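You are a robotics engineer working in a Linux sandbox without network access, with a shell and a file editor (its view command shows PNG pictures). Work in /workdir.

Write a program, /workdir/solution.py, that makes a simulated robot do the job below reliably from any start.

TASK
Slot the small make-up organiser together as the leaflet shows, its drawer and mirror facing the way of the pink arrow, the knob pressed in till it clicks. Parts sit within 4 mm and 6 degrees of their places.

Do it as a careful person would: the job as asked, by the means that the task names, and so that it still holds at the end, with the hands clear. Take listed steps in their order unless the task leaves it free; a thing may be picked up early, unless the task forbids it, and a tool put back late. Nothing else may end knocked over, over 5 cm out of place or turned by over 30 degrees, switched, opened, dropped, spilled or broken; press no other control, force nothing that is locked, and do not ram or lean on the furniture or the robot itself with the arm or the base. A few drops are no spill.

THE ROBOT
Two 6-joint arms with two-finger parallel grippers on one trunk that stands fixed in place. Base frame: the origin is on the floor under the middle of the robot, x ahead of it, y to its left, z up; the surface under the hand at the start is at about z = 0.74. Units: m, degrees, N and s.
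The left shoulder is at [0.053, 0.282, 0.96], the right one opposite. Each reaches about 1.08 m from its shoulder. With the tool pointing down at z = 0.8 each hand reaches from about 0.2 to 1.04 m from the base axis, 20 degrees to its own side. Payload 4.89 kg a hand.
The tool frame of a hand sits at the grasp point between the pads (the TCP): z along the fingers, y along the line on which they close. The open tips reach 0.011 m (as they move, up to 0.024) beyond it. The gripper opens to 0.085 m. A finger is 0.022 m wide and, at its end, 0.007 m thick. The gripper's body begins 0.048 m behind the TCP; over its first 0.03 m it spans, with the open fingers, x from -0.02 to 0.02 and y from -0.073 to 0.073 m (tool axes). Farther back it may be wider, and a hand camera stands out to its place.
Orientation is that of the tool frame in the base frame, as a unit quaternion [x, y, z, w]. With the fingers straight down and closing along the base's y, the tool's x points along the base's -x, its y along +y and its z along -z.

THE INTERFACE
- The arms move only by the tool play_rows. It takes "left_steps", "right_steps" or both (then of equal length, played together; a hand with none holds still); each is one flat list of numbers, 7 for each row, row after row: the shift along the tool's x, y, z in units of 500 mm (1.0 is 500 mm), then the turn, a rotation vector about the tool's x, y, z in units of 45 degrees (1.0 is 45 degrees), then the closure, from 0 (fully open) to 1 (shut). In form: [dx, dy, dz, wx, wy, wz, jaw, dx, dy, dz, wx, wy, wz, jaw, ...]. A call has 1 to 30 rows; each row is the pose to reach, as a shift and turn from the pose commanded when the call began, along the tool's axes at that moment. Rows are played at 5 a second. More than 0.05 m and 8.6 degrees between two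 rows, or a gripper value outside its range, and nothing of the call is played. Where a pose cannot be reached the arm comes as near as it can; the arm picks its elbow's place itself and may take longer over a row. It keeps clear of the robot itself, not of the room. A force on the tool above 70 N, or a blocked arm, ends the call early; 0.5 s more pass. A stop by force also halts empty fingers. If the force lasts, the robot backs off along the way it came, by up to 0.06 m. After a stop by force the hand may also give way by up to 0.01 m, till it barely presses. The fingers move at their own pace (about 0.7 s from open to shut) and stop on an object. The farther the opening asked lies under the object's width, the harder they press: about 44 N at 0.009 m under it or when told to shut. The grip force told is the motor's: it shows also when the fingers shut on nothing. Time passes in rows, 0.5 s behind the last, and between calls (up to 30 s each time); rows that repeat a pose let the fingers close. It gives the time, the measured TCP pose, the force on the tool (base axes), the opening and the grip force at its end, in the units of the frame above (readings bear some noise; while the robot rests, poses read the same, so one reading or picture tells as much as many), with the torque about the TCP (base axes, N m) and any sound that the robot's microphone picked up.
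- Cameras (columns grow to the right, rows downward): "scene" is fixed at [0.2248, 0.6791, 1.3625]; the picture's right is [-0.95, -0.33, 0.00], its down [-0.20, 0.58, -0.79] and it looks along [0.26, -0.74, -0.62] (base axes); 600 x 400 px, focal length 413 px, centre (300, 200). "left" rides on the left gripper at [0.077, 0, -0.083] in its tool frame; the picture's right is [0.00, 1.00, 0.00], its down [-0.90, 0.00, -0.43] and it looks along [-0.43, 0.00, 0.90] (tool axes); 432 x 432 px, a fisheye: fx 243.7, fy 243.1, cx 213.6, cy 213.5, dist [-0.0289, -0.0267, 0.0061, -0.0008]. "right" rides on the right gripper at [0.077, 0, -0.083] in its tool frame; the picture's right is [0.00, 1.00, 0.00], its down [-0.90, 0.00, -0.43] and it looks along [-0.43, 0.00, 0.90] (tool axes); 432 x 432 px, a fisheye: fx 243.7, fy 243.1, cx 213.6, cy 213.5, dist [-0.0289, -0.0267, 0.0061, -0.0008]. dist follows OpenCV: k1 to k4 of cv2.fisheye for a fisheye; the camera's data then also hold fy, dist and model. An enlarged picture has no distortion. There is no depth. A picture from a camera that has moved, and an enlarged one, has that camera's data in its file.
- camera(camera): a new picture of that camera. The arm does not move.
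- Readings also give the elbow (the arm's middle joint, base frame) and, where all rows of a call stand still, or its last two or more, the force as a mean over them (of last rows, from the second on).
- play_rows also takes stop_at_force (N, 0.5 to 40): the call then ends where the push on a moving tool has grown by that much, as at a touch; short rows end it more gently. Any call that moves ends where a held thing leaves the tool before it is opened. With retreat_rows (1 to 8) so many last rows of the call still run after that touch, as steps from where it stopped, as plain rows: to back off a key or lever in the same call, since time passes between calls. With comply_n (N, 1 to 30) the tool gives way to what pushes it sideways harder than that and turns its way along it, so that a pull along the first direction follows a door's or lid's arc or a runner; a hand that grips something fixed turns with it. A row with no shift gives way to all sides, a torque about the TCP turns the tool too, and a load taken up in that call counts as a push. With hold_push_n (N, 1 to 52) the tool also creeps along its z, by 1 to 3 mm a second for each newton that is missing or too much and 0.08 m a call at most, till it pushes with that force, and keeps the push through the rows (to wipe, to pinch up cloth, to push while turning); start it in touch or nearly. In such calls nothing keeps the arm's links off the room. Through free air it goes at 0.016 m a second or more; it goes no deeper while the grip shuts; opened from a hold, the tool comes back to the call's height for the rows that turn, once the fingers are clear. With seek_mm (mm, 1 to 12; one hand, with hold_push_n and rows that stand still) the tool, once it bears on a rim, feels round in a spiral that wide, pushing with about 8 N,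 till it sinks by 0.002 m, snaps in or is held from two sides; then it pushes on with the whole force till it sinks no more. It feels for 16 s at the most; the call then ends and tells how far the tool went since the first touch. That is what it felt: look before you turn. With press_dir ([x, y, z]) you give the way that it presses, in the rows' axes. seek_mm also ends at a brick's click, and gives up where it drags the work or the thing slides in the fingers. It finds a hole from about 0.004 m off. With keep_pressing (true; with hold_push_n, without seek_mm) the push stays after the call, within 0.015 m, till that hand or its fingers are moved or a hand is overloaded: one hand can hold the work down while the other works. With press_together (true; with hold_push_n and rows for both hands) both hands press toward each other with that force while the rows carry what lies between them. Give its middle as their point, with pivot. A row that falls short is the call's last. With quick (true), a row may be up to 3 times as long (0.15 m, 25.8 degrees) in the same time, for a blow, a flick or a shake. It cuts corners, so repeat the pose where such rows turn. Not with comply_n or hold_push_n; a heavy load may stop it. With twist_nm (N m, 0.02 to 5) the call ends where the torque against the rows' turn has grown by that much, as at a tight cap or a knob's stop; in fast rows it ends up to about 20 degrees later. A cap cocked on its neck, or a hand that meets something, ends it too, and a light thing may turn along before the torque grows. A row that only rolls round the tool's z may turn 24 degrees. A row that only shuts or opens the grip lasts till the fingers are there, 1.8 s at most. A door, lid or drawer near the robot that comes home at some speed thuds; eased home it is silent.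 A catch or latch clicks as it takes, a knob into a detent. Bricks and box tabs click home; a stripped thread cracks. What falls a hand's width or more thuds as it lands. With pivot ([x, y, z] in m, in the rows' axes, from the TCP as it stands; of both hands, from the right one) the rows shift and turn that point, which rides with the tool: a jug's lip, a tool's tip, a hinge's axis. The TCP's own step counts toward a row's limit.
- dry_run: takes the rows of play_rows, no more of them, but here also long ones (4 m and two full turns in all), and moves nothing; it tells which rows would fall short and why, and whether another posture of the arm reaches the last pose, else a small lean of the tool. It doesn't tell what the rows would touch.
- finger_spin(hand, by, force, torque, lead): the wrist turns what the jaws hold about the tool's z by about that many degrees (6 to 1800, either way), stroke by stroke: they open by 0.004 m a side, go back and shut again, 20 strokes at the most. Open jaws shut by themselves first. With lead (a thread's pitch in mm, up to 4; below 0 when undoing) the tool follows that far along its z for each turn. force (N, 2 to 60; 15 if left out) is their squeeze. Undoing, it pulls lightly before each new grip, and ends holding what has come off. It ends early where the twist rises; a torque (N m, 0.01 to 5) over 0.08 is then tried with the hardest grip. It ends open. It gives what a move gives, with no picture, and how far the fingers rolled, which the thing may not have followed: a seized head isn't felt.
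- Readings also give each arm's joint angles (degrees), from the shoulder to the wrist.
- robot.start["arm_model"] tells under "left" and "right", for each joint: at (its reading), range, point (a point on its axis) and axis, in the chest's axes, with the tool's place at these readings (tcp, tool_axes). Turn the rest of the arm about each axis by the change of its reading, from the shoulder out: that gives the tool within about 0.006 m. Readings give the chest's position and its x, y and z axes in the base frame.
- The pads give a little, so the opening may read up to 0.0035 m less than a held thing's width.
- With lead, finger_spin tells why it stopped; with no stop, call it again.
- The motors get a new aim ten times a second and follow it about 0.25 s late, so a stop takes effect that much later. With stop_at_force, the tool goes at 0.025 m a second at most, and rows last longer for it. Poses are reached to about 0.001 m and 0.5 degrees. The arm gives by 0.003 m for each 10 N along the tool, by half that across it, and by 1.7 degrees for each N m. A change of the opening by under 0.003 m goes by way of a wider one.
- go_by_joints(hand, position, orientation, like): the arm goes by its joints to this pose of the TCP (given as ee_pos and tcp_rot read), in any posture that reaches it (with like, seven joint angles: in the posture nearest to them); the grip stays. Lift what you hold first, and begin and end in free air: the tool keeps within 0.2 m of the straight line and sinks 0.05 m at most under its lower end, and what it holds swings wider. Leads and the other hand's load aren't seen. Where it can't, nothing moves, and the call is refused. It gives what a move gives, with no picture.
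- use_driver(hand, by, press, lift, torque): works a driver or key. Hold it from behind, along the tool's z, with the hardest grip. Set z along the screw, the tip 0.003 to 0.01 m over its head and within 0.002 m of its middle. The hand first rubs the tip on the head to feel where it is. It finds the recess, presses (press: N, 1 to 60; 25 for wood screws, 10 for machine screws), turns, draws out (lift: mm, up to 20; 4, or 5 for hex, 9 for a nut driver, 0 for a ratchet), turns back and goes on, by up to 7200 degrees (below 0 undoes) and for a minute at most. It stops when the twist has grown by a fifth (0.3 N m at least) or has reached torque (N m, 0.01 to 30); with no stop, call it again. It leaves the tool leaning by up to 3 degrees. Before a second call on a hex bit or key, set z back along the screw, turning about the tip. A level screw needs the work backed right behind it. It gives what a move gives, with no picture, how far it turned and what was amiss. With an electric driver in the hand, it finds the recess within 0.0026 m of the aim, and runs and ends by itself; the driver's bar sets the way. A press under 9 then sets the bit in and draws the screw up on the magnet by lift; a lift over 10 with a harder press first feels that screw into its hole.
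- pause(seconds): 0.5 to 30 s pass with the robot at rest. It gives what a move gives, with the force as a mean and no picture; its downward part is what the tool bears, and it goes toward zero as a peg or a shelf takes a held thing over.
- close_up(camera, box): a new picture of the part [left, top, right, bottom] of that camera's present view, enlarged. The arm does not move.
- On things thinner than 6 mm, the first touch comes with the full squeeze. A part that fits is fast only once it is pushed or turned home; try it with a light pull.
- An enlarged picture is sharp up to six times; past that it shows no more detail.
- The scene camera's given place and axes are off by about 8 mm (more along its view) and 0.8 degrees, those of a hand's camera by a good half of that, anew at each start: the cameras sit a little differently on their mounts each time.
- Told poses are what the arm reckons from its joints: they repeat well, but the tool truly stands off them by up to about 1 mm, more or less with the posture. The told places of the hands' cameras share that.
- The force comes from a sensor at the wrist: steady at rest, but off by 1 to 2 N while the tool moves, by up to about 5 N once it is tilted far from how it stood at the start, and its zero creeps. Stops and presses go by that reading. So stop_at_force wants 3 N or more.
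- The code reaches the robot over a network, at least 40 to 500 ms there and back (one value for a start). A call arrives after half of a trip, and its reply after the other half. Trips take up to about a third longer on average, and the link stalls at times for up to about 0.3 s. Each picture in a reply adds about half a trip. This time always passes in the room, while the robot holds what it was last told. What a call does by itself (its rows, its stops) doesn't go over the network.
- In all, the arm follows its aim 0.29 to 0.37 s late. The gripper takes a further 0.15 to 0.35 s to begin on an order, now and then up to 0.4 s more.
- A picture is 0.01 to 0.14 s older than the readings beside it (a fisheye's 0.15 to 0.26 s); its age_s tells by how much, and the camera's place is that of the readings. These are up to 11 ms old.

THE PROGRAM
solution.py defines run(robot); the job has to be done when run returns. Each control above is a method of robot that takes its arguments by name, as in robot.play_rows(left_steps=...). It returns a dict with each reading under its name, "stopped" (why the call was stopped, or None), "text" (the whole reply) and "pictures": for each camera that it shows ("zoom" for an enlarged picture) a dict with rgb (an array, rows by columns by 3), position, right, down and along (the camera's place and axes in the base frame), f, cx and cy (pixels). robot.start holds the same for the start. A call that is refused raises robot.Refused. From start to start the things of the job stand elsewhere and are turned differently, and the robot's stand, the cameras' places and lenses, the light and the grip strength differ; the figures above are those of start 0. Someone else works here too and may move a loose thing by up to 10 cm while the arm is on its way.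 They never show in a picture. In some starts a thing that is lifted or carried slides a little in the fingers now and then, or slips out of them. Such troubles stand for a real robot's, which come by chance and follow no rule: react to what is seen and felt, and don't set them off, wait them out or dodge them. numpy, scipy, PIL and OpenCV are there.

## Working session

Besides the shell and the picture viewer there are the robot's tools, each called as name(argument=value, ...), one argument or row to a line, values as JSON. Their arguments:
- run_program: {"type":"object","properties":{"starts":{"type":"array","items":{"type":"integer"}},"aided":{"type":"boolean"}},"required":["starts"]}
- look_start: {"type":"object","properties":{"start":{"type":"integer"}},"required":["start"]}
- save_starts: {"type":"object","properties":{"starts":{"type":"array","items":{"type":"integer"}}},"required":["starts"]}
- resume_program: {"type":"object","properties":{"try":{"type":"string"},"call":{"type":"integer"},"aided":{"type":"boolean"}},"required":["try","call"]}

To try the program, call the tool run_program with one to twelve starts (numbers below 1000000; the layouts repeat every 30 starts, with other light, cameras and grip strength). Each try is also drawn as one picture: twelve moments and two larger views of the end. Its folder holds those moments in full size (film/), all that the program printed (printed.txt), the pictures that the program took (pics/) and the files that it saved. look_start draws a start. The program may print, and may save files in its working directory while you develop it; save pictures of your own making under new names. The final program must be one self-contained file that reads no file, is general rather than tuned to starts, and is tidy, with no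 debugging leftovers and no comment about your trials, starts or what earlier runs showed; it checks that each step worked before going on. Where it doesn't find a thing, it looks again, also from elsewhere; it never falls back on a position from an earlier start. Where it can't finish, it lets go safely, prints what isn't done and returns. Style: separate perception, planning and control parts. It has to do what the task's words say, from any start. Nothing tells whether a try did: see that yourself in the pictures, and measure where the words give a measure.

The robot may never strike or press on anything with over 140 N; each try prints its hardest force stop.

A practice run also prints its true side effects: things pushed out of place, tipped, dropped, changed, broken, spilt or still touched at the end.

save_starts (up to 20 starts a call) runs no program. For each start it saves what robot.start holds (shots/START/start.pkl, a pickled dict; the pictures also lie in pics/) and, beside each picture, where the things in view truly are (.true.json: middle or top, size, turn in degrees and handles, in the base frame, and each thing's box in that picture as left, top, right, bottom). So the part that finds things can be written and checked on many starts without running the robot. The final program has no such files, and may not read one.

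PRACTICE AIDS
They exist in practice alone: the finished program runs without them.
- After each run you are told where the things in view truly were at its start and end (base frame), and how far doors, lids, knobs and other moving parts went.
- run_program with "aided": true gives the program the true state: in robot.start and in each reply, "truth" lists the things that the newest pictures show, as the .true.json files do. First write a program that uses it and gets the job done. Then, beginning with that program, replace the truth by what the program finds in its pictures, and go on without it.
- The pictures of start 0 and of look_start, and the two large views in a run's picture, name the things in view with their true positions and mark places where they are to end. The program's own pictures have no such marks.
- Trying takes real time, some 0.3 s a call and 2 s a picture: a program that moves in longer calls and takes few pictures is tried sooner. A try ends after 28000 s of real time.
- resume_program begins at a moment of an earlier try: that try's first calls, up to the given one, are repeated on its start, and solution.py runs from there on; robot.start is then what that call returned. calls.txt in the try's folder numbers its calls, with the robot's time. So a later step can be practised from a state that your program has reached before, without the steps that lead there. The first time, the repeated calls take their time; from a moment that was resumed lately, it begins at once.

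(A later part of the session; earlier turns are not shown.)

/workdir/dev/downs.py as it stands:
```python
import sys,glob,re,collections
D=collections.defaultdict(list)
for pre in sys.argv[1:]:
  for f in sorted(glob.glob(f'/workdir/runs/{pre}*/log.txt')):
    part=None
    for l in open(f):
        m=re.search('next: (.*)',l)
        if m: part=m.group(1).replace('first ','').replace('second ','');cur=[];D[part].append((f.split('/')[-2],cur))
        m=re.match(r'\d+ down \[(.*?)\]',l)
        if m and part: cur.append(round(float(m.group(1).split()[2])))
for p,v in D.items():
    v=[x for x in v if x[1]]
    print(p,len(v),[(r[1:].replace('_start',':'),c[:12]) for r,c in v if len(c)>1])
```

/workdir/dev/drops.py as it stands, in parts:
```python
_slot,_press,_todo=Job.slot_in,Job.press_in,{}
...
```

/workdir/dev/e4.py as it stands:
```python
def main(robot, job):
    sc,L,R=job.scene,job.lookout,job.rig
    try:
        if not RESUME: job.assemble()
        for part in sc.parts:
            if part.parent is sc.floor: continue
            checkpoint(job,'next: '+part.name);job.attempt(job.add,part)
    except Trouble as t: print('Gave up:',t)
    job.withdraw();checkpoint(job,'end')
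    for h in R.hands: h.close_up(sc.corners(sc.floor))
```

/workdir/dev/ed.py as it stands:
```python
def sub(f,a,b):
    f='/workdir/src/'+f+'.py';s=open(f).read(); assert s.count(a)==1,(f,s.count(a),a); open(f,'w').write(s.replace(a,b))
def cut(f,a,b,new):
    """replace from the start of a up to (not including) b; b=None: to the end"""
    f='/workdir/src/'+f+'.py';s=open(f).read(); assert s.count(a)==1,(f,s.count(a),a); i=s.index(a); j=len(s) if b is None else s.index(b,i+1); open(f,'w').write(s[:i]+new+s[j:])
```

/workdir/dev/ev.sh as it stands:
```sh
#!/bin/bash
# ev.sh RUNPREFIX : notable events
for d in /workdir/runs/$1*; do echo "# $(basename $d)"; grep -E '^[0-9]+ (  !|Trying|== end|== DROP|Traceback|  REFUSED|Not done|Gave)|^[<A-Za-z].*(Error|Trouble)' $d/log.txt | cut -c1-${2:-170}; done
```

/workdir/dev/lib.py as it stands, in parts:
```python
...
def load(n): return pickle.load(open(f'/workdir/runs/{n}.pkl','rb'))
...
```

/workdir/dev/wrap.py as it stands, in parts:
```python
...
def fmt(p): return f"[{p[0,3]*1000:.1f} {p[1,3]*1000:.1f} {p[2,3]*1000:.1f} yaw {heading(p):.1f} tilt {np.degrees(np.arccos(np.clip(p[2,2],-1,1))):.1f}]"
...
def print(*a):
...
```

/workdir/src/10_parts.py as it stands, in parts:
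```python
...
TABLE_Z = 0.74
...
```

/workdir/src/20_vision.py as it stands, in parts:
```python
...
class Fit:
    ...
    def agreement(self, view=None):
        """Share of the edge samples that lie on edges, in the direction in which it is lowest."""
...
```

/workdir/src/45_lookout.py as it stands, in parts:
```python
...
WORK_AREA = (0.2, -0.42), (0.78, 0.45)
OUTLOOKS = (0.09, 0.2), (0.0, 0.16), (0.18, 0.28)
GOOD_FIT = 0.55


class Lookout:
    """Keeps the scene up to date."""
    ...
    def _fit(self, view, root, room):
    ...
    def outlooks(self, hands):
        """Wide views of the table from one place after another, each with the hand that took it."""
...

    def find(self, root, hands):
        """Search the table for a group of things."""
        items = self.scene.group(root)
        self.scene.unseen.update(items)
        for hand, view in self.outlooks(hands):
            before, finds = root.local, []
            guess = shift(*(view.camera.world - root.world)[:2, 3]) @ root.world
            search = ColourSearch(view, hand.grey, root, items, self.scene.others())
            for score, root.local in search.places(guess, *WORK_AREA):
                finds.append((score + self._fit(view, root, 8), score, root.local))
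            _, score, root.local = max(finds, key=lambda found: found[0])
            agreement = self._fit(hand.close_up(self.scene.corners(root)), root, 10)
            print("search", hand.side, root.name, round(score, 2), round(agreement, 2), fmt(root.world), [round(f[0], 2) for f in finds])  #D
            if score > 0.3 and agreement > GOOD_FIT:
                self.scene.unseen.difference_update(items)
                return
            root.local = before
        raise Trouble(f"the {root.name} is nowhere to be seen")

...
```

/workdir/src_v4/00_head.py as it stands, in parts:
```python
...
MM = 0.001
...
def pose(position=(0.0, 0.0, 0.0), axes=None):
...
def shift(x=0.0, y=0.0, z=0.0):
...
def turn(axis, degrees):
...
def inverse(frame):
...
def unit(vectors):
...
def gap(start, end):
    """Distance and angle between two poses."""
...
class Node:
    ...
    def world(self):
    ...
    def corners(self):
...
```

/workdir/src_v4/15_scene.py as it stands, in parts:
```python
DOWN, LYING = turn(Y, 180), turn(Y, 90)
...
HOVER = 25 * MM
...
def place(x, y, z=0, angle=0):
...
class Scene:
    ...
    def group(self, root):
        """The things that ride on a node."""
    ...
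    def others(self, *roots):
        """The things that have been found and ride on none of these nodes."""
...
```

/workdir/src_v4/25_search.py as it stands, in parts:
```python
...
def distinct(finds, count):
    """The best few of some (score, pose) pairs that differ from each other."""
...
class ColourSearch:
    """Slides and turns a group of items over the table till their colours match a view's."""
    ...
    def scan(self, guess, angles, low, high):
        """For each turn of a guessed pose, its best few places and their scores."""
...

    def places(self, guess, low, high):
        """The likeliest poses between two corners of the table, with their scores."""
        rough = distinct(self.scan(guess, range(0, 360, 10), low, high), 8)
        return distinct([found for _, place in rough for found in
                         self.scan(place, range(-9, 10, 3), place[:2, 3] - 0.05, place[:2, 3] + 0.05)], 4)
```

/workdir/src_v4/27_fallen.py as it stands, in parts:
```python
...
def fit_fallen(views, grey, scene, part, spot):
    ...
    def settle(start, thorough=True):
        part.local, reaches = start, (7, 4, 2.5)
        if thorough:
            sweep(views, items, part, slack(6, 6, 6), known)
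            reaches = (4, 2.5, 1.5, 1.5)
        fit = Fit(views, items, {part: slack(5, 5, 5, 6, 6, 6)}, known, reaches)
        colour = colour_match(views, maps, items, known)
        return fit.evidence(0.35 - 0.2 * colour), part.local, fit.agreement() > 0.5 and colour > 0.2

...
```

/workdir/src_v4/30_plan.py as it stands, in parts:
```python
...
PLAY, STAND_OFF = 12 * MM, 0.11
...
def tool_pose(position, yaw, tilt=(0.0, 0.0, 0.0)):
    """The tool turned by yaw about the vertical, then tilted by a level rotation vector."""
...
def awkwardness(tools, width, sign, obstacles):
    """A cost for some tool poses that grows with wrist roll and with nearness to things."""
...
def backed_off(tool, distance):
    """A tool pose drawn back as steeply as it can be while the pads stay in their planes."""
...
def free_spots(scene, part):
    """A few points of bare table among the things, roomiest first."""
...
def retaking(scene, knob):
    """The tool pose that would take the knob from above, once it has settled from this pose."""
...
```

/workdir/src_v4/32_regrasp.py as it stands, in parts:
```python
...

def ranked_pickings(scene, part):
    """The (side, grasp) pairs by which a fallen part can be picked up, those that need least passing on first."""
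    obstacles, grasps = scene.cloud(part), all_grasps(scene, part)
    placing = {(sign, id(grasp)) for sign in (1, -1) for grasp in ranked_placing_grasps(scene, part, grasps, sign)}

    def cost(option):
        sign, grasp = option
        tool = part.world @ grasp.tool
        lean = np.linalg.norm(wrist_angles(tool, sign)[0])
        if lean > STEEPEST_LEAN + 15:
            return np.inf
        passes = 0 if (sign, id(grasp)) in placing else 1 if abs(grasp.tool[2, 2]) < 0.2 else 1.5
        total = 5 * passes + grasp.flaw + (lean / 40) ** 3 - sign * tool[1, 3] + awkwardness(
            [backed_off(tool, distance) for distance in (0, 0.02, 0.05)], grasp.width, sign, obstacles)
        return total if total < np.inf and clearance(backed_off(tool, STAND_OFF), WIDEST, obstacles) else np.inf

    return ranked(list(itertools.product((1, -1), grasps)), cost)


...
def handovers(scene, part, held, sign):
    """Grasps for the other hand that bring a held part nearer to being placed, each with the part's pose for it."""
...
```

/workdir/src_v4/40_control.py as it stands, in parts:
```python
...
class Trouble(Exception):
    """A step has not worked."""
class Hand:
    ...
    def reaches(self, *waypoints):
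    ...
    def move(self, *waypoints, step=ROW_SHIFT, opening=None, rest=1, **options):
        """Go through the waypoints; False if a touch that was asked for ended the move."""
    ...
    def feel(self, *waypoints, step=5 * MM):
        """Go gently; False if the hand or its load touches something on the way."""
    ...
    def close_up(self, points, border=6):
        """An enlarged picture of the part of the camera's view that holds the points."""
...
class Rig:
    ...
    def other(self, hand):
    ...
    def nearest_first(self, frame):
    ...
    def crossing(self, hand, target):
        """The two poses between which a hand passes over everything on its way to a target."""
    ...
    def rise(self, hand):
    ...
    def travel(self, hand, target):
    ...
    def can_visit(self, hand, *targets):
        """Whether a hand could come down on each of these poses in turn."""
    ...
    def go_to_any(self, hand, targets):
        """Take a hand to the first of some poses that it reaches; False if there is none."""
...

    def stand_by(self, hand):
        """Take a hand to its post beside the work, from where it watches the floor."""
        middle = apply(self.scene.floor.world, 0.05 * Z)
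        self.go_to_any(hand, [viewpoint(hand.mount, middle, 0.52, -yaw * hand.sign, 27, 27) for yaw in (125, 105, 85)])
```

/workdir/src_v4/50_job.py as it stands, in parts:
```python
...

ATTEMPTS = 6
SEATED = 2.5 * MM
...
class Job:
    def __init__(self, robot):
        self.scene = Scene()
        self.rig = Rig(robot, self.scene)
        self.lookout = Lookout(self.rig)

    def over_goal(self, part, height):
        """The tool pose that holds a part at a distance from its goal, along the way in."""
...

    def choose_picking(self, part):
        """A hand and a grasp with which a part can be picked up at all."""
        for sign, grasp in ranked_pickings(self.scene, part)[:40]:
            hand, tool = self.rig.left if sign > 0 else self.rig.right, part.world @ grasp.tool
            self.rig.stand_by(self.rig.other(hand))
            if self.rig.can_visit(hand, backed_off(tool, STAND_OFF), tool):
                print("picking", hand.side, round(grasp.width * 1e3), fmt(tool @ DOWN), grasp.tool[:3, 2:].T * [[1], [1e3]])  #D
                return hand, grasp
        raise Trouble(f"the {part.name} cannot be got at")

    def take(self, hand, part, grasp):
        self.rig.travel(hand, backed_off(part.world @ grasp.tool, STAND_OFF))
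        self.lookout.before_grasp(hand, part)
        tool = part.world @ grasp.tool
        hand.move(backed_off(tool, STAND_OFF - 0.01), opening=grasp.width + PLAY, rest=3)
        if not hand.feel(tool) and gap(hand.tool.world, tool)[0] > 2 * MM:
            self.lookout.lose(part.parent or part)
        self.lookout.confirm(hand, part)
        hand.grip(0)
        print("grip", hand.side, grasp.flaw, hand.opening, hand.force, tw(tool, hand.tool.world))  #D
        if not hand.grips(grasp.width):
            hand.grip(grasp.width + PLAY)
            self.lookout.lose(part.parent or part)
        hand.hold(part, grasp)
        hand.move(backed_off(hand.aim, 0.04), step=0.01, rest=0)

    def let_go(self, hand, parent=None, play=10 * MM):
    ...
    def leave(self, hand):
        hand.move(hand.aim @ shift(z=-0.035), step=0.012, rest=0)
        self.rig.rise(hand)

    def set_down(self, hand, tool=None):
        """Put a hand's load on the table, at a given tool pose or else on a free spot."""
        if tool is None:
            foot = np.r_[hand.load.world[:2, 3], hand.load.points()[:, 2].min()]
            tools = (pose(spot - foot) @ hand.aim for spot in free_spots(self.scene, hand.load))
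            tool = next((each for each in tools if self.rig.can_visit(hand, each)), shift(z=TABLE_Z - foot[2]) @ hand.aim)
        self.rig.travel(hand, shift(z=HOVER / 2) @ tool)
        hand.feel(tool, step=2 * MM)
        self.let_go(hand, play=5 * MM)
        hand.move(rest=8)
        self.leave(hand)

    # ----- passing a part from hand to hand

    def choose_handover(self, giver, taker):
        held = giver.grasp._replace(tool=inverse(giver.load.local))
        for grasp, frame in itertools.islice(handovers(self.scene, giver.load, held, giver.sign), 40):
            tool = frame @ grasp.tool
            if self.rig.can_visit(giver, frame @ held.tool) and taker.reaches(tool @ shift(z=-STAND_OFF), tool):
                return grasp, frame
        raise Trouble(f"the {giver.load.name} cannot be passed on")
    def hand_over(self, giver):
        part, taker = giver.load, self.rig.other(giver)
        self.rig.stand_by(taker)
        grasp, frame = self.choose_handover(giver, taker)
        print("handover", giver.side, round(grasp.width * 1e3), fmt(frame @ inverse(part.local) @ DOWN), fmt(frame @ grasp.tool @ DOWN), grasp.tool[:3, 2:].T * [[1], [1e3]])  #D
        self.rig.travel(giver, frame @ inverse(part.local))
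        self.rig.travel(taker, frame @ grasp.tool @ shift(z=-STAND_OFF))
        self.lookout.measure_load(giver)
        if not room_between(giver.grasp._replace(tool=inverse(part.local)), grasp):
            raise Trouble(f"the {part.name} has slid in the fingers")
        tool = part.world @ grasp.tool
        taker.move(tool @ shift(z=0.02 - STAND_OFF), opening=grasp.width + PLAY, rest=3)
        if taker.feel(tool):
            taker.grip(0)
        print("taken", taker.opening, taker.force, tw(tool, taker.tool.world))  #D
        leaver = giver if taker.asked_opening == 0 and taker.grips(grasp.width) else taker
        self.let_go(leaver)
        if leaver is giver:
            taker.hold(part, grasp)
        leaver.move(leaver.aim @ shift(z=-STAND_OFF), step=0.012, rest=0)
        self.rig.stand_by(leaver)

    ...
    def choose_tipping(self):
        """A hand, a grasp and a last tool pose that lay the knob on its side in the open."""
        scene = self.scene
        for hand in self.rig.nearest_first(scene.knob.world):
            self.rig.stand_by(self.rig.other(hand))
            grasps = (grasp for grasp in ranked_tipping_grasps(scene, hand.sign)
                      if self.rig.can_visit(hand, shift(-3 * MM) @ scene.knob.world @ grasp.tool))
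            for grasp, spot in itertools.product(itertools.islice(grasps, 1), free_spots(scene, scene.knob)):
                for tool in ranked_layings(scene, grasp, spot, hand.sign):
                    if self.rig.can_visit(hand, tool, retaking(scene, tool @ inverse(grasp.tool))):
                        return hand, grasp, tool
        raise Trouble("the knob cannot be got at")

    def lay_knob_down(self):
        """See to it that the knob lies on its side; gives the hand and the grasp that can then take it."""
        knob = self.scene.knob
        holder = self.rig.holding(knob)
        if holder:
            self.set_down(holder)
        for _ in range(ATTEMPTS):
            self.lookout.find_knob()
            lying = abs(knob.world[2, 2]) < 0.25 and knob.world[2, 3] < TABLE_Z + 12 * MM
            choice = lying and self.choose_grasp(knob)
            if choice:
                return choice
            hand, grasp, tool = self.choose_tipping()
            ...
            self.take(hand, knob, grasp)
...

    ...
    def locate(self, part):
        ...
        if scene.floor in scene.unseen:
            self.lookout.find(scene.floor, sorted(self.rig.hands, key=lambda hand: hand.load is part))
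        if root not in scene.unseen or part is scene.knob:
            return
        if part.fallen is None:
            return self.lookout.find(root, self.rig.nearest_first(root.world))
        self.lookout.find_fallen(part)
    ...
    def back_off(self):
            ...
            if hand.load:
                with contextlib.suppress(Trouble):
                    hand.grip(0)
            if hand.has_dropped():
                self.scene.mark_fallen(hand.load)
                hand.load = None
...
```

```bash
cd /workdir && python3 - <<'E'
exec(open('dev/ed.py').read())
# search: nearness bonus
sub('25_search','''    def places(self, guess, low, high):
        """The likeliest poses between two corners of the table, with their scores."""
        rough = distinct(self.scan(guess, range(0, 360, 10), low, high), 8)
        return distinct([found for _, place in rough for found in
                         self.scan(place, range(-9, 10, 3), place[:2, 3] - 0.05, place[:2, 3] + 0.05)], 4)
''','''    def places(self, guess, low, high, swing=180, count=4):
        """The likeliest poses between two corners of the table, with their scores."""
        rough = distinct(self.scan(guess, range(-swing, swing, 10), low, high), 2 * count)
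        return distinct([found for _, near in rough for found in
                         self.scan(near, range(-9, 10, 3), near[:2, 3] - 0.05, near[:2, 3] + 0.05)], count)
''')
cut('45_lookout','    def find(self, root, hands):','            agreement = self._fit(hand.close_up(self.scene.corners(root)), root, 10)','''    def find(self, root, hands, moved=False):
        """Search the table for a group of things; one that has only been moved is likelier near its old place."""
        items, before = self.scene.group(root), root.local
        self.scene.unseen.update(items)
        for hand, view in self.outlooks(hands):
            search, finds = ColourSearch(view, hand.grey, root, items, self.scene.others()), []
            places = search.places(shift(*(view.camera.world - before)[:2, 3]) @ before, *WORK_AREA)
            if moved:
                places += search.places(before, before[:2, 3] - NEARBY[0], before[:2, 3] + NEARBY[0], NEARBY[1], 2)
            for score, root.local in places:
                nearby = moved and np.less(gap(before, root.local), NEARBY).all()
                finds.append((score + self._fit(view, root, 8) + 0.15 * nearby, score, root.local))
            _, score, root.local = max(finds, key=lambda found: found[0])
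''')
sub('45_lookout','GOOD_FIT = 0.55\n','NEARBY = 0.13, 45\nGOOD_FIT = 0.55\n')
sub('50_job','key=lambda hand: hand.load is part))','key=lambda hand: hand.load is part), moved=True)')
sub('50_job','self.rig.nearest_first(root.world))','self.rig.nearest_first(root.world), moved=True)')
sub('27_fallen','fit.agreement() > 0.5 and colour','fit.agreement() > 0.42 and colour')
# rig
sub('40_control','''    def stand_by(self, hand):''','''    def lift_clear(self, hand):
        """Raise a hand from wherever it stopped, towards the middle of its reach if it cannot go straight up."""
        above = self.crossing(hand, hand.aim)[0]
        inward = unit((0.5, 0.25 * hand.sign) - above[:2, 3])
        if gap(hand.aim, above)[0] > MM:
            targets = (shift(*distance * inward) @ above for distance in (0, 0.03, 0.07))
            hand.move(next(filter(hand.reaches, targets), above), step=0.02, rest=0)

    def park(self, hand):
        """Take a hand well out of the other one's way."""
        self.go_to_any(hand, [tool_pose((0.45, aside * hand.sign, 1.12), 0) for aside in (0.5, 0.4)])

    def stand_by(self, hand):''')
sub('50_job','''            self.rig.rise(hand)

    def attempt''','''            self.rig.lift_clear(hand)

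    def attempt''')
sub('50_job','ATTEMPTS = 6','ATTEMPTS = 8')
sub('50_job','''        self.lookout = Lookout(self.rig)
''','''        self.lookout = Lookout(self.rig)
        self.pickings = []
''')
cut('50_job','    def choose_picking(self, part):','    def take(self','''    def choose_picking(self, part):
        """A hand and a grasp with which a part can be picked up at all, unlike those tried before if possible."""
        for sign, grasp in ranked_pickings(self.scene, part, self.pickings)[:60]:
            hand, tool = self.rig.left if sign > 0 else self.rig.right, part.world @ grasp.tool
            self.rig.park(self.rig.other(hand))
            if self.rig.can_visit(hand, backed_off(tool, STAND_OFF), tool):
                print("picking", hand.side, round(grasp.width * 1e3), fmt(tool @ DOWN), grasp.tool[:3, 2:].T * [[1], [1e3]])  #D
                self.pickings.append(tool)
                return hand, grasp
        raise Trouble(f"the {part.name} cannot be got at")

''')
sub('32_regrasp','def ranked_pickings(scene, part):','def ranked_pickings(scene, part, tried):')
sub('32_regrasp','''        total = 5 * passes + grasp.flaw + (lean / 40) ** 3 - sign * tool[1, 3] + awkwardness(''','''        repeats = sum(np.less(gap(tool, each), (0.03, 25)).all() for each in tried)
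        total = 5 * (passes + repeats) + grasp.flaw + (lean / 40) ** 3 - sign * tool[1, 3] + awkwardness(''')
cut('50_job','    def set_down(self, hand, tool=None):','        self.rig.travel(hand, shift(z=HOVER / 2) @ tool)','''    def set_down(self, hand, tool):
''')
cut('50_job','    # ----- passing a part from hand to hand','        print("handover"','''    def put_away(self, hand):
        """Set a hand's load on a free spot of the table, or failing that on whatever lies under it."""
        points = hand.load.points()
        foot = np.r_[points.mean(0)[:2], points[:, 2].min()]
        tools = (pose(spot - foot) @ hand.aim for spot in free_spots(self.scene, hand.load))
        for tool in itertools.islice((each for each in tools if self.rig.can_visit(hand, each)), 1):
            with contextlib.suppress(Trouble):
                self.set_down(hand, tool)
        if hand.load:
            with contextlib.suppress(Trouble):
                hand.feel(shift(z=TABLE_Z - hand.load.points()[:, 2].min()) @ hand.aim)
            self.let_go(hand)
            self.leave(hand)

    # ----- passing a part from hand to hand

    def offer(self, giver, taker):
        """Hold a load out where the other hand can take it; gives the grasp for that hand."""
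        held = giver.grasp._replace(tool=inverse(giver.load.local))
        self.rig.park(taker)
        for grasp, frame in itertools.islice(handovers(self.scene, giver.load, held, giver.sign), 40):
            tool = frame @ grasp.tool
            before = tool @ shift(z=-STAND_OFF)
            if (self.rig.go_to_any(giver, [frame @ held.tool])
                    and taker.reaches(self.rig.crossing(taker, before)[1], before, tool)):
                return grasp
        raise Trouble(f"the {giver.load.name} cannot be passed on")

    def hand_over(self, giver):
        part, taker = giver.load, self.rig.other(giver)
        grasp = self.offer(giver, taker)
        frame = part.world  #D
''')
sub('50_job','''        self.rig.travel(giver, frame @ inverse(part.local))
        self.rig.travel(taker, frame @ grasp.tool @ shift(z=-STAND_OFF))
''','''        self.rig.travel(taker, part.world @ grasp.tool @ shift(z=-STAND_OFF))
''')
sub('50_job','''                    if self.rig.can_visit(hand, tool, retaking(scene, tool @ inverse(grasp.tool))):''','''                    later = tool @ shift(z=-0.045), retaking(scene, tool @ inverse(grasp.tool))
                    if self.rig.can_visit(hand, tool, *later):''')
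sub('50_job','''            self.set_down(holder)''','''            self.put_away(holder)''')
sub('50_job','''            with contextlib.suppress(Trouble):
                if hand.load:
                    self.set_down(hand)
                self.rig.stand_by(hand)''','''            with contextlib.suppress(Trouble):
                if hand.load:
                    self.put_away(hand)
                self.rig.stand_by(hand)''')
E
grep -n ranked_pickings dev/*.py | head; cat /tmp/m2.txt | awk '{print}' | cut -c1-80 | sort -k3 -n | head -30;  echo; awk '$NF>2{print $(NF-2)}' /tmp/m2.txt | sort -n | tail -12 | xargs; grep -c . /tmp/m2.txt; grep '\[' /tmp/m2.txt
```

```text
dev/cov.py:7:    s,k,P=D[n];sc,part=staged(s,k);part.local=P;all_grasps(sc,part);t=time.time();R=list(itertools.islice(ranked_pickings(sc,part),40))
dev/f3.py:18:    n=len(all_grasps(sc,part));t1=time.time()-t;P=ranked_pickings(sc,part);t2=time.time()-t
019_start1_178 right 0.69  moved 59 14 -> 0.24 off 59.0
019_start1_118 right 0.72  moved 11 12 -> 0.73 off 0.0
019_start1_145 right 0.72  moved 78 6 -> 0.54 off 84.7
019_start1_154 right 0.72  moved 33 -14 -> 0.31 off 11.3
019_start1_173 right 0.72  moved 19 4 -> 0.72 off 0.0
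019_start1_101 right 0.73  moved 60 -13 -> 0.18 off 59.2
019_start1_127 right 0.73  moved 84 -14 -> 0.24 off 82.1
019_start1_149 right 0.73  moved 24 1 -> 0.73 off 0.0
019_start1_122 right 0.74  moved 58 1 -> 0.29 off 54.2
019_start1_203 right 0.82  moved 65 -10 -> 0.23 off 31.0
019_start1_197 right 0.84  moved 88 4 -> 0.22 off 89.2

0.18 0.22 0.23 0.24 0.24 0.29 0.31 0.54
11
```

```bash
cd /workdir && cat dev/e4.py dev/drops.py > dev/e9.py && cat >> dev/e9.py <<'E'
SEED=1;NDROPS=2;POOL=list(range(13))
_let=Job.let_go
def let_go(job,hand,parent=None,play=10*MM):
    part=hand.load
    if part in job.scene.walls and parent is job.scene.floor:
        a=_todo['rng'].choice([-4.3,4.3]);base=part.world@shift(y=-np.sign(a)*.0025)
        hand.move(base@turn(X,a)@inverse(base)@hand.aim,rest=2);print('== LEANED',part.name,a,hand.force)
    return _let(job,hand,parent,play)
Job.let_go=let_go
E
python3 build.py dev dev/e9.py
```

```text
2316 lines
```

run_program(
  starts=[25,28,29,18],
)

```text
start 25: the program ran to its end; ended at 1198 s after 588 calls; force stops 0; side effects: none; picture: runs/023_start25/film.png
truly, at the start (base frame, m): white organiser floor middle [0.473, 0.049, 0.745], turned -92.0 degrees; low white side middle [0.48, 0.282, 0.789], turned -99.0 degrees; low white side middle [0.519, 0.276, 0.789], turned -99.0 degrees; tall white wall middle [0.559, 0.27, 0.82], turned -99.0 degrees; tall white wall middle [0.598, 0.263, 0.82], turned -99.0 degrees; pink pocket front middle [0.496, -0.143, 0.778], turned -85.0 degrees; lilac divider middle [0.572, -0.137, 0.789], turned -85.0 degrees; pink pocket front middle [0.534, -0.14, 0.778], turned -85.0 degrees; lilac divider middle [0.61, -0.134, 0.789], turned -85.0 degrees; long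 pink back middle [0.607, 0.05, 0.794], turned -91.0 degrees; small organiser drawer middle [0.348, -0.183, 0.762], turned -95.0 degrees; lilac drawer cover middle [0.359, 0.271, 0.752], turned 137.0 degrees; cat-ear mirror middle [0.458, -0.146, 0.779], turned -85.0 degrees; gold drawer knob middle [0.292, 0.067, 0.751], turned 147.0 degrees; wide panel rack middle [0.539, 0.273, 0.754], turned -99.0 degrees; green muslin cloth middle [0.658, 0.469, 0.757], its own corners [[0.662, 0.567, 0.742], [0.725, 0.549, 0.741], [0.774, 0.417, 0.753], [0.566, 0.456, 0.744]], 31% lying open
truly, at the end (base frame, m): white organiser floor middle [0.476, 0.05, 0.745], turned -92.0 degrees; low white side middle [0.473, -0.058, 0.785], turned -2.0 degrees; low white side middle [0.48, 0.157, 0.785], turned -2.0 degrees; tall white wall middle [0.475, 0.007, 0.816], turned -2.0 degrees; tall white wall middle [0.478, 0.092, 0.816], turned -2.0 degrees; pink pocket front middle [0.42, -0.024, 0.774], turned -92.0 degrees; lilac divider middle [0.474, -0.025, 0.785], turned -92.0 degrees; pink pocket front middle [0.425, 0.127, 0.774], turned -92.0 degrees; lilac divider middle [0.479, 0.125, 0.785], turned -92.0 degrees; long pink back middle [0.534, 0.048, 0.798], turned -92.0 degrees; small organiser drawer middle [0.472, 0.05, 0.772], turned -92.0 degrees; lilac drawer cover middle [0.471, 0.05, 0.808], turned -92.0 degrees; cat-ear mirror middle [0.496, 0.049, 0.874], turned -92.0 degrees; gold drawer knob middle [0.406, 0.052, 0.772], turned 88.0 degrees; wide panel rack middle [0.539, 0.273, 0.754], turned -99.0 degrees; green muslin cloth middle [0.658, 0.469, 0.757], its own corners [[0.662, 0.567, 0.742], [0.725, 0.549, 0.741], [0.774, 0.417, 0.753], [0.566, 0.456, 0.744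]], 31% lying open

start 28: the program ran to its end; ended at 1071 s after 504 calls; force stops 0; side effects: none; picture: runs/023_start28/film.png
truly, at the start (base frame, m): white organiser floor middle [0.418, 0.013, 0.745], turned -89.0 degrees; low white side middle [0.448, 0.239, 0.789], turned -97.0 degrees; low white side middle [0.488, 0.234, 0.789], turned -97.0 degrees; tall white wall middle [0.527, 0.229, 0.82], turned -97.0 degrees; tall white wall middle [0.567, 0.224, 0.82], turned -97.0 degrees; pink pocket front middle [0.443, -0.203, 0.778], turned -98.0 degrees; lilac divider middle [0.518, -0.214, 0.789], turned -98.0 degrees; pink pocket front middle [0.481, -0.208, 0.778], turned -98.0 degrees; lilac divider middle [0.556, -0.219, 0.789], turned -98.0 degrees; long pink back middle [0.549, -0.017, 0.794], turned -85.0 degrees; small organiser drawer middle [0.294, -0.21, 0.762], turned -82.0 degrees; lilac drawer cover middle [0.311, 0.232, 0.752], turned 23.0 degrees; cat-ear mirror middle [0.405, -0.198, 0.779], turned -98.0 degrees; gold drawer knob middle [0.294, 0.056, 0.751], turned -58.0 degrees; wide panel rack middle [0.507, 0.232, 0.754], turned -97.0 degrees; narrow panel rack middle [0.481, -0.208, 0.754], turned -98.0 degrees
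truly, at the end (base frame, m): white organiser floor middle [0.424, 0.002, 0.745], turned -90.0 degrees; low white side middle [0.424, -0.106, 0.785], turned 0.0 degrees; low white side middle [0.423, 0.109, 0.785], turned 0.0 degrees; tall white wall middle [0.424, -0.041, 0.816], turned 0.0 degrees; tall white wall middle [0.423, 0.044, 0.816], turned 0.0 degrees; pink pocket front middle [0.37, -0.074, 0.774], turned -90.0 degrees; lilac divider middle [0.424, -0.074, 0.785], turned -90.0 degrees; pink pocket front middle [0.369, 0.076, 0.774], turned -90.0 degrees; lilac divider middle [0.423, 0.077, 0.785], turned -90.0 degrees; long pink back middle [0.48, 0.002, 0.798], turned 90.0 degrees; small organiser drawer middle [0.414, 0.001, 0.772], turned -90.0 degrees; lilac drawer cover middle [0.418, 0.001, 0.808], turned -90.0 degrees; cat-ear mirror middle [0.443, 0.001, 0.874], turned -89.0 degrees; gold drawer knob middle [0.348, 0.001, 0.772], turned 90.0 degrees; wide panel rack middle [0.508, 0.232, 0.754], turned -97.0 degrees; green muslin cloth middle [0.608, 0.419, 0.757], its own corners [[0.612, 0.517, 0.742], [0.675, 0.499, 0.741], [0.724, 0.367, 0.753], [0.516, 0.406, 0.744]], 31% lying open

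start 29: the program ran to its end; ended at 1178 s after 594 calls; force stops 0; side effects: none; picture: runs/023_start29/film.png
truly, at the start (base frame, m): white organiser floor middle [0.395, -0.001, 0.745], turned -93.0 degrees; low white side middle [0.432, 0.249, 0.789], turned -97.0 degrees; low white side middle [0.472, 0.244, 0.789], turned -97.0 degrees; tall white wall middle [0.511, 0.239, 0.82], turned -97.0 degrees; tall white wall middle [0.551, 0.234, 0.82], turned -97.0 degrees; pink pocket front middle [0.447, -0.228, 0.778], turned -94.0 degrees; lilac divider middle [0.523, -0.233, 0.789], turned -94.0 degrees; pink pocket front middle [0.485, -0.231, 0.778], turned -94.0 degrees; lilac divider middle [0.561, -0.236, 0.789], turned -94.0 degrees; long pink back middle [0.579, 0.016, 0.794], turned -100.0 degrees; small organiser drawer middle [0.29, -0.202, 0.762], turned -75.0 degrees; lilac drawer cover middle [0.295, 0.288, 0.752], turned -109.0 degrees; cat-ear mirror middle [0.409, -0.225, 0.779], turned -94.0 degrees; gold drawer knob middle [0.506, -0.135, 0.751], turned -119.0 degrees; narrow panel rack middle [0.485, -0.231, 0.754], turned -94.0 degrees; wide panel rack middle [0.492, 0.242, 0.754], turned -97.0 degrees
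truly, at the end (base frame, m): white organiser floor middle [0.404, -0.002, 0.745], turned -94.0 degrees; low white side middle [0.396, -0.109, 0.785], turned -4.0 degrees; low white side middle [0.412, 0.105, 0.785], turned -5.0 degrees; tall white wall middle [0.401, -0.045, 0.816], turned -4.0 degrees; tall white wall middle [0.408, 0.04, 0.816], turned -5.0 degrees; pink pocket front middle [0.344, -0.073, 0.774], turned -94.0 degrees; lilac divider middle [0.398, -0.077, 0.785], turned -95.0 degrees; pink pocket front middle [0.356, 0.077, 0.774], turned -94.0 degrees; lilac divider middle [0.41, 0.073, 0.785], turned -94.0 degrees; long pink back middle [0.461, -0.007, 0.798], turned 86.0 degrees; small organiser drawer middle [0.399, -0.002, 0.772], turned -94.0 degrees; lilac drawer cover middle [0.399, -0.002, 0.808], turned -94.0 degrees; cat-ear mirror middle [0.423, -0.004, 0.874], turned -95.0 degrees; gold drawer knob middle [0.333, 0.003, 0.772], turned 86.0 degrees; wide panel rack middle [0.49, 0.242, 0.754], turned -97.0 degrees; narrow panel rack middle [0.485, -0.231, 0.754], turned -94.0 degrees

start 18: the program ran to its end; ended at 600 s after 286 calls; force stops 0; side effects: none; picture: runs/023_start18/film.png
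truly, at the start (base frame, m): white organiser floor middle [0.451, 0.006, 0.745], turned -93.0 degrees; low white side middle [0.462, 0.223, 0.789], turned -91.0 degrees; low white side middle [0.502, 0.222, 0.789], turned -91.0 degrees; tall white wall middle [0.542, 0.222, 0.82], turned -91.0 degrees; tall white wall middle [0.582, 0.221, 0.82], turned -91.0 degrees; pink pocket front middle [0.521, -0.227, 0.778], turned -92.0 degrees; lilac divider middle [0.597, -0.229, 0.789], turned -92.0 degrees; pink pocket front middle [0.559, -0.228, 0.778], turned -92.0 degrees; lilac divider middle [0.635, -0.23, 0.789], turned -92.0 degrees; long pink back middle [0.571, -0.045, 0.794], turned -93.0 degrees; small organiser drawer middle [0.364, -0.24, 0.762], turned -90.0 degrees; lilac drawer cover middle [0.34, 0.319, 0.752], turned 5.0 degrees; cat-ear mirror middle [0.483, -0.226, 0.779], turned -92.0 degrees; gold drawer knob middle [0.514, -0.138, 0.751], turned 98.0 degrees; wide panel rack middle [0.522, 0.222, 0.754], turned -91.0 degrees; narrow panel rack middle [0.559, -0.228, 0.754], turned -92.0 degrees
truly, at the end (base frame, m): white organiser floor middle [0.45, 0.004, 0.745], turned -93.0 degrees; low white side middle [0.463, 0.223, 0.789], turned -91.0 degrees; low white side middle [0.503, 0.222, 0.789], turned -91.0 degrees; tall white wall middle [0.448, -0.043, 0.816], turned -3.0 degrees; tall white wall middle [0.433, 0.001, 0.808], turned 7.0 degrees; pink pocket front middle [0.521, -0.227, 0.778], turned -92.0 degrees; lilac divider middle [0.597, -0.229, 0.789], turned -92.0 degrees; pink pocket front middle [0.559, -0.228, 0.778], turned -92.0 degrees; lilac divider middle [0.635, -0.23, 0.789], turned -92.0 degrees; long pink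 back middle [0.571, -0.045, 0.794], turned -93.0 degrees; small organiser drawer middle [0.364, -0.24, 0.762], turned -90.0 degrees; lilac drawer cover middle [0.34, 0.319, 0.752], turned 5.0 degrees; cat-ear mirror middle [0.483, -0.226, 0.779], turned -92.0 degrees; gold drawer knob middle [0.353, 0.202, 0.747], turned 30.0 degrees; narrow panel rack middle [0.559, -0.228, 0.754], turned -92.0 degrees; wide panel rack middle [0.523, 0.222, 0.754], turned -91.0 degrees
```

```bash
cd /workdir; dev/ev.sh 023 200; python3 dev/downs.py 023 | cut -c1-200; cat /tmp/m2.txt | cut -c1-80 | sort -k3 -n | head -12;  echo; awk '$NF>2{print $(NF-2)}' /tmp/m2.txt | sort -n | tail -12 | xargs; grep -c . /tmp/m2.txt; grep '\[' /tmp/m2.txt
```

```text
# 023_start18
123   ! t=232.8 heard: thud
123 == DROPPED second tall wall
124 Trying again: the second tall wall has slipped out of the fingers.
156   ! t=323.1 left hand out of reach, approached as far as the arm can: row 1 (row 1: the arm would meet the other arm; short by 0.016 m and 0.0 degrees)
156 Trying again: the left arm did not get where it was sent.
168 Trying again: the floor is not where it was.
188 Trying again: the floor is not where it was.
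210 Trying again: the floor is not where it was.
230 Trying again: the floor is not where it was.
252 Trying again: the floor is not where it was.
272 Gave up: the floor is not where it was
275   ! t=575.9 heard: thud
275   ! t=575.9 stopped in row 8 (left hand): the held thing left the tool; the commanded pose is now the measured one
286 == end call 286 t=599.2 real 657 cpu 125
# 023_start25
333 Trying again: the drawer is not where it was.
350   ! t=626.0 heard: thud
350 == DROPPED drawer
351 Trying again: the drawer has slipped out of the fingers.
497   ! t=1003.8 heard: snap
497   ! t=1003.8 stopped in row 5 (left hand): it sank and bears again, or is held from two sides; the commanded pose is now the measured one
516 == DROPPED cover
517 Trying again: the cover has slipped out of the fingers.
588 == end call 588 t=1197.8 real 1459 cpu 404
# 023_start28
92   ! t=175.4 heard: thud
92 == DROPPED first tall wall
93 Trying again: the first tall wall has slipped out of the fingers.
394   ! t=819.7 heard: snap
394   ! t=819.7 stopped in row 5 (left hand): it sank and bears again, or is held from two sides; the commanded pose is now the measured one
413 == DROPPED cover
414 Trying again: the cover has slipped out of the fingers.
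504 == end call 504 t=1070.2 real 1249 cpu 211
# 023_start29
181   ! t=308.8 heard: thud
181 == DROPPED second low side
182 Trying again: the second low side has slipped out of the fingers.
440   ! t=848.7 heard: snap
440   ! t=848.7 stopped in row 5 (right hand): it sank and bears again, or is held from two sides; the commanded pose is now the measured one
463 == DROPPED cover
464 Trying again: the cover has slipped out of the fingers.
594 == end call 594 t=1178.0 real 1379 cpu 232
tall wall 6 [('23:25', [1, 11, 3, 3, 3, 1]), ('23:29', [5, 5, -3, -3])]
low side 6 []
divider 6 [('23:28', [57, 56, 53, 51, 1])]
pocket front 6 []
back 3 [('23:29', [41, 41, 41, 41, 0])]
drawer 3 []
knob 0 []
cover 3 [('23:29', [6, 6, 6, 6, 0])]
mirror 3 []
022_start19_244 right 0.63  moved 15 2 -> 0.65 off 0.0
022_start17_170 right 0.64  moved 55 -3 -> 0.35 off 60.5
022_start17_175 right 0.66  moved 15 -2 -> 0.66 off 0.0
022_start19_146 right 0.66  moved 63 -5 -> 0.18 off 80.6
022_start21_162 right 0.68  moved 88 8 -> 0.22 off 94.2
019_start1_178 right 0.69  moved 59 14 -> 0.24 off 59.0
019_start8_178 right 0.69 [0, 4, 0] moved 13 3 -> 0.68 off 0.0
019_start8_182 right 0.69 [0, 4, 0] moved 12 -14 -> 0.24 off 9.3
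019_start8_187 right 0.69 [0, 4, 0] moved 70 12 -> 0.26 off 77.1
022_start21_210 right 0.69  moved 63 -11 -> 0.33 off 70.3
022_start17_143 right 0.70  moved 87 7 -> 0.38 off 79.6
022_start19_178 right 0.70  moved 54 6 -> 0.25 off 69.0

0.47 0.47 0.47 0.50 0.50 0.51 0.53 0.53 0.54 0.56 0.64 0.66
189
019_start8_159 right 0.75 [0, 4] moved 53 12 -> 0.28 off 68.3
019_start8_178 right 0.69 [0, 4, 0] moved 13 3 -> 0.68 off 0.0
019_start8_182 right 0.69 [0, 4, 0] moved 12 -14 -> 0.24 off 9.3
019_start8_187 right 0.69 [0, 4, 0] moved 70 12 -> 0.26 off 77.1
019_start8_206 right 0.83 [0, 4, 0, 0] moved 15 -12 -> 0.50 off 0.6
022_start17_225 right 0.78 [0, 4, 0, -4] moved 43 -11 -> 0.35 off 10.2
022_start17_243 right 0.77 [0, 4, 0, -4] moved 84 9 -> 0.30 off 84.7
022_start17_261 right 0.79 [0, 4, 0, -4] moved 81 -13 -> 0.29 off 81.1
022_start17_287 right 0.79 [0, 4, 0, -4] moved 66 9 -> 0.32 off 75.3
022_start17_307 right 0.76 [0, 4, 0, -4] moved 52 14 -> 0.32 off 36.5
```

```bash
cd /workdir && awk '$NF>2 && $(NF-2)>0.5' /tmp/m2.txt; awk '/DROPPED/{f=1} f' runs/023_start18/log.txt | cut -c1-230 | head -40; echo; awk '/snap/{f=1} f' runs/023_start28/log.txt | cut -c1-200
```

```text
019_start1_145 right 0.72  moved 78 6 -> 0.54 off 84.7
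019_start1_244 right 0.83  moved 38 -5 -> 0.51 off 4.8
019_start8_253 right 0.88  moved 33 1 -> 0.66 off 4.9
022_start16_141 right 0.76  moved 55 8 -> 0.53 off 80.0
022_start21_298 right 0.83  moved 51 -6 -> 0.53 off 65.1
022_start21_372 right 0.79  moved 39 1 -> 0.56 off 7.6
022_start21_530 right 0.84  moved 38 0 -> 0.64 off 9.4
123 == DROPPED second tall wall
124 Trying again: the second tall wall has slipped out of the fingers.
141 knocked floor [1.69 1.47 0.11]
141 knocked knob [ 0.02 -1.51  0.  ]
141 knocked wide rack [-0.72 -0.32  0.12]
141 fallen [664] True 0.78 0.62 [572.3 101.1 805.2 yaw 21.8 tilt 89.9]
144 picking left 5 [584.6 45.0 865.4 yaw -51.3 tilt 60.3] [[  0.5    0.    -0.87]
 [-60.89   0.    56.65]]
147 between 0.89 0.86 58
150 between 0.73 0.73 47
151 grip left 2.886249694777131 0.005 [ 1.  -0.7  1.5] [-0.22 -0.51 -0.36  0.53 -0.13  0.17]
156   ! t=323.1 left hand out of reach, approached as far as the arm can: row 1 (row 1: the arm would meet the other arm; short by 0.016 m and 0.0 degrees)
156 Trying again: the left arm did not get where it was sent.
158    dry [] left hand would fall short: row 1 (row 1: the arm would meet the other arm; short by 0.116 m and 0.0 degrees; another posture of the arm reaches the l
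159    dry [] left hand would fall short: row 1 (row 1: the arm would meet the other arm; short by 0.119 m and 0.0 degrees; another posture of the arm reaches the l
168    fits [0.44, 0.37] [0.78, 0.72] [-0.25  0.24]
168 measure floor [-0.75 -0.61 -0.05  0.09] part [-0.76 -0.26 -3.72 -0.02  0.12  0.05] miss [-0.05 -0.33 28.98  0.26  0.22 -0.15] [0]
168 Trying again: the floor is not where it was.
177 search right floor 0.83 0.54 [450.2 3.7 750.1 yaw -93.1 tilt 0.0] [np.float64(1.69), np.float64(1.23), np.float64(0.92), np.float64(1.02), np.float64(1.67), np.float64(1.13)]
179 search left floor 0.83 0.59 [451.1 2.9 750.1 yaw -92.9 tilt 0.0] [np.float64(1.67), np.float64(1.27), np.float64(1.27), np.float64(0.92), np.float64(1.66), np.float64(1.26)]
188    fits [0.51, 0.43] [0.72, 0.68] [-0.46  0.22]
188 measure floor [-0.27 -0.92 -0.28  0.1 ] part [ 0.54 -0.02  0.13 -0.03 -0.15  0.03] miss [ 1.75 -0.52 33.23  0.14 -0.3  -0.23] [0]
188 Trying again: the floor is not where it was.
197 search right floor 0.8 0.54 [449.6 3.5 750.1 yaw -93.2 tilt 0.0] [np.float64(1.64), np.float64(1.21), np.float64(0.87), np.float64(1.02), np.float64(1.62), np.float64(1.02)]
201 search left floor 0.85 0.55 [451.0 2.3 750.1 yaw -92.9 tilt 0.0] [np.float64(1.79), np.float64(1.31), np.float64(1.21), np.float64(0.97), np.float64(1.78), np.float64(1.22)]
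210    fits [0.57, 0.4] [0.72, 0.71] [-0.43  0.45]
210 measure floor [-1.38 -0.37 -0.78  0.14] part [ 0.89  0.05 -0.47  0.02  0.19  0.04] miss [ 1.32 -1.37 33.34  0.09  0.41 -0.06] [0]
210 Trying again: the floor is not where it was.
219 search right floor 0.83 0.53 [450.0 4.0 750.1 yaw -93.1 tilt 0.0] [np.float64(1.67), np.float64(1.24), np.float64(0.96), np.float64(1.0), np.float64(1.66), np.float64(0.99)]
221 search left floor 0.86 0.56 [450.7 3.1 750.1 yaw -93.0 tilt 0.0] [np.float64(1.71), np.float64(1.27), np.float64(1.25), np.float64(0.94), np.float64(1.71), np.float64(1.1)]
230    fits [0.59, 0.44] [0.89, 0.69] [-0.47  0.49]
230 measure floor [-0.48  0.01 -0.67  0.29] part [ 0.37  0.02  0.06  0.01 -0.1   0.01] miss [ 1.13 -0.27 33.9   0.03 -0.19 -0.29] [0]
230 Trying again: the floor is not where it was.
239 search right floor 0.83 0.52 [449.7 4.5 750.1 yaw -93.2 tilt 0.0] [np.float64(1.67), np.float64(1.24), np.float64(0.94), np.float64(1.09), np.float64(1.65), np.float64(1.01)]
243 search left floor 0.77 0.58 [451.0 2.5 750.1 yaw -93.0 tilt 0.0] [np.float64(1.69), np.float64(1.24), np.float64(1.18), np.float64(0.98), np.float64(1.69), np.float64(1.18)]
252    fits [0.52, 0.38] [0.78, 0.74] [-0.31  0.14]
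252 measure floor [-0.93 -0.57 -0.66  0.29] part [-2.28  0.07 -3.03 -0.02  2.65  0.04] miss [-0.95 -0.94 30.71 -0.17  2.71  0.08] [0]
252 Trying again: the floor is not where it was.
261 search right floor 0.79 0.54 [450.0 3.6 750.1 yaw -93.1 tilt 0.0] [np.float64(1.63), np.float64(1.2), np.float64(0.88), np.float64(1.0), np.float64(1.62), np.float64(1.01)]
263 search left floor 0.87 0.56 [451.2 3.6 750.1 yaw -92.9 tilt 0.0] [np.float64(1.72), np.float64(1.3), np.float64(1.24), np.float64(1.03), np.float64(1.71), np.float64(1.26)]

394   ! t=819.7 heard: snap
394   ! t=819.7 stopped in row 5 (left hand): it sank and bears again, or is held from two sides; the commanded pose is now the measured one
394 press ["left joints allow a turn about the tool's z of: [210.0, -130.0]", 'the left tool went since the first touch: [0.0078, 0.0003, -0.0001]', 'heard: snap', 'stopped in row 5 (left hand): it sa
400 == checkpoint call 400 t=831.1 next: cover
406 track cover 0.75 [ 1.93  1.3  -0.06]
409 between 0.8 0.72 68
410 grip left 0.0 0.0147 [0.1 0.7 0.3] [-0.44 -0.14 -0.13 -0.05  0.22  0.02]
413 == DROPPED cover
414 Trying again: the cover has slipped out of the fingers.
431 knocked floor [-0.46  7.21 -0.3 ]
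431 knocked knob holder [ 2.05 -2.01  0.13]
431 knocked long rack [ 3.18 -2.55  0.44]
431 fallen [245] True 0.58 0.37 [415.1 11.4 818.2 yaw 3.1 tilt 118.0]
434 picking left 5 [384.9 2.4 851.8 yaw -30.2 tilt 30.2] [[  0.87  -0.5    0.  ]
 [-45.24   8.53   2.5 ]]
436 between 0.84 0.75 84
439 between 0.79 0.76 76
440 grip left 2.222601529364425 0.0048 [-0.8 -0.2  0.4] [-0.21  0.78  0.14 -0.01 -0.2   0.04]
448 handover left 15 [466.0 33.8 1037.4 yaw 0.1 tilt 45.0] [474.1 -20.1 1023.9 yaw 129.5 tilt 45.0] [[ 0.    0.   -1.  ]
 [-0.   -8.5  31.07]]
451 load [0.76, 0.8] [ 1.59  0.    0.3  -0.46 -0.11  0.16] [-2.09 -0.29 -0.26]
454 taken 0.0147 [-2.3 -1.8 -0.1] [ 0.13  0.5   0.14 -0.31  0.13  0.2 ]
464    fits [0.74, 0.89] [0.92, 0.76] [-0.42 -0.11]
464 measure floor [12.99 -0.42 -1.22 -0.79] part [-0.54  0.59  0.07  0.27  0.34  0.68] miss [-13.5   -0.72 131.64   0.34  21.41   1.39] [0, 0, 0, 0]
468    fits [0.76, 0.89] [0.86, 0.76] [-0.19  0.01]
468 measure floor [ 0.05 -0.34  0.01 -0.07] part [-0.01  0.01  0.01  0.11  0.01 -0.06] miss [  0.13  -0.69 131.58   0.03  21.19   0.  ] [0, 0, 0, 0]
471 down [ 0.02 -0.18  0.98 -0.07  0.17  0.16] True [ 0.1 -0.9  0.1]
474    fits [0.78, 0.9] [0.85, 0.91] [-0.04 -0.03]
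474 measure floor [-0.01 -0.01  1.11  0.06] part [ 0.03  0.07  0.39 -0.04 -0.17 -0.04] miss [ 0.05 -0.12  0.25 -0.07 -0.    0.05] [0, 0, 0, 0]
477 == checkpoint call 477 t=1022.6 next: mirror
481 track narrow rack 0.76 [-0.44  0.26  0.16]
481 in rack 0.57 0.84
484 between 0.8 0.78 174
485 grip right 0.0 0.0048 [-0.1 -0.7 -0.8] [ 0.04  0.01 -0.19  0.12 -0.09  0.07]
492    fits [0.73, 0.9] [0.9, 0.87] [ 0.11 -0.12]
492 measure floor [ 0.77 -0.9   0.03 -0.05] part [ 0.05  0.61  1.23 -0.05 -0.01  0.11] miss [-0.35  1.31 74.96  0.14 -0.06  0.11] [0, 0, 0, 0]
494 down [ 0.03  0.7   0.26  0.3   0.1  -0.06] True [ 0.5 -0.5  0.3]
497    fits [0.79, 0.88] [0.91, 0.84] [-0.03  0.08]
497 measure floor [-0.54  0.14 -0.17  0.12] part [-0.16 -0.02 -0.14  0.    0.08  0.02] miss [ 0.44  0.55  0.29  0.3   0.17 -0.16] [0, 0, 0, 0]
502 == checkpoint call 502 t=1070.2 end
504 == end call 504 t=1070.2 real 1249 cpu 211
```

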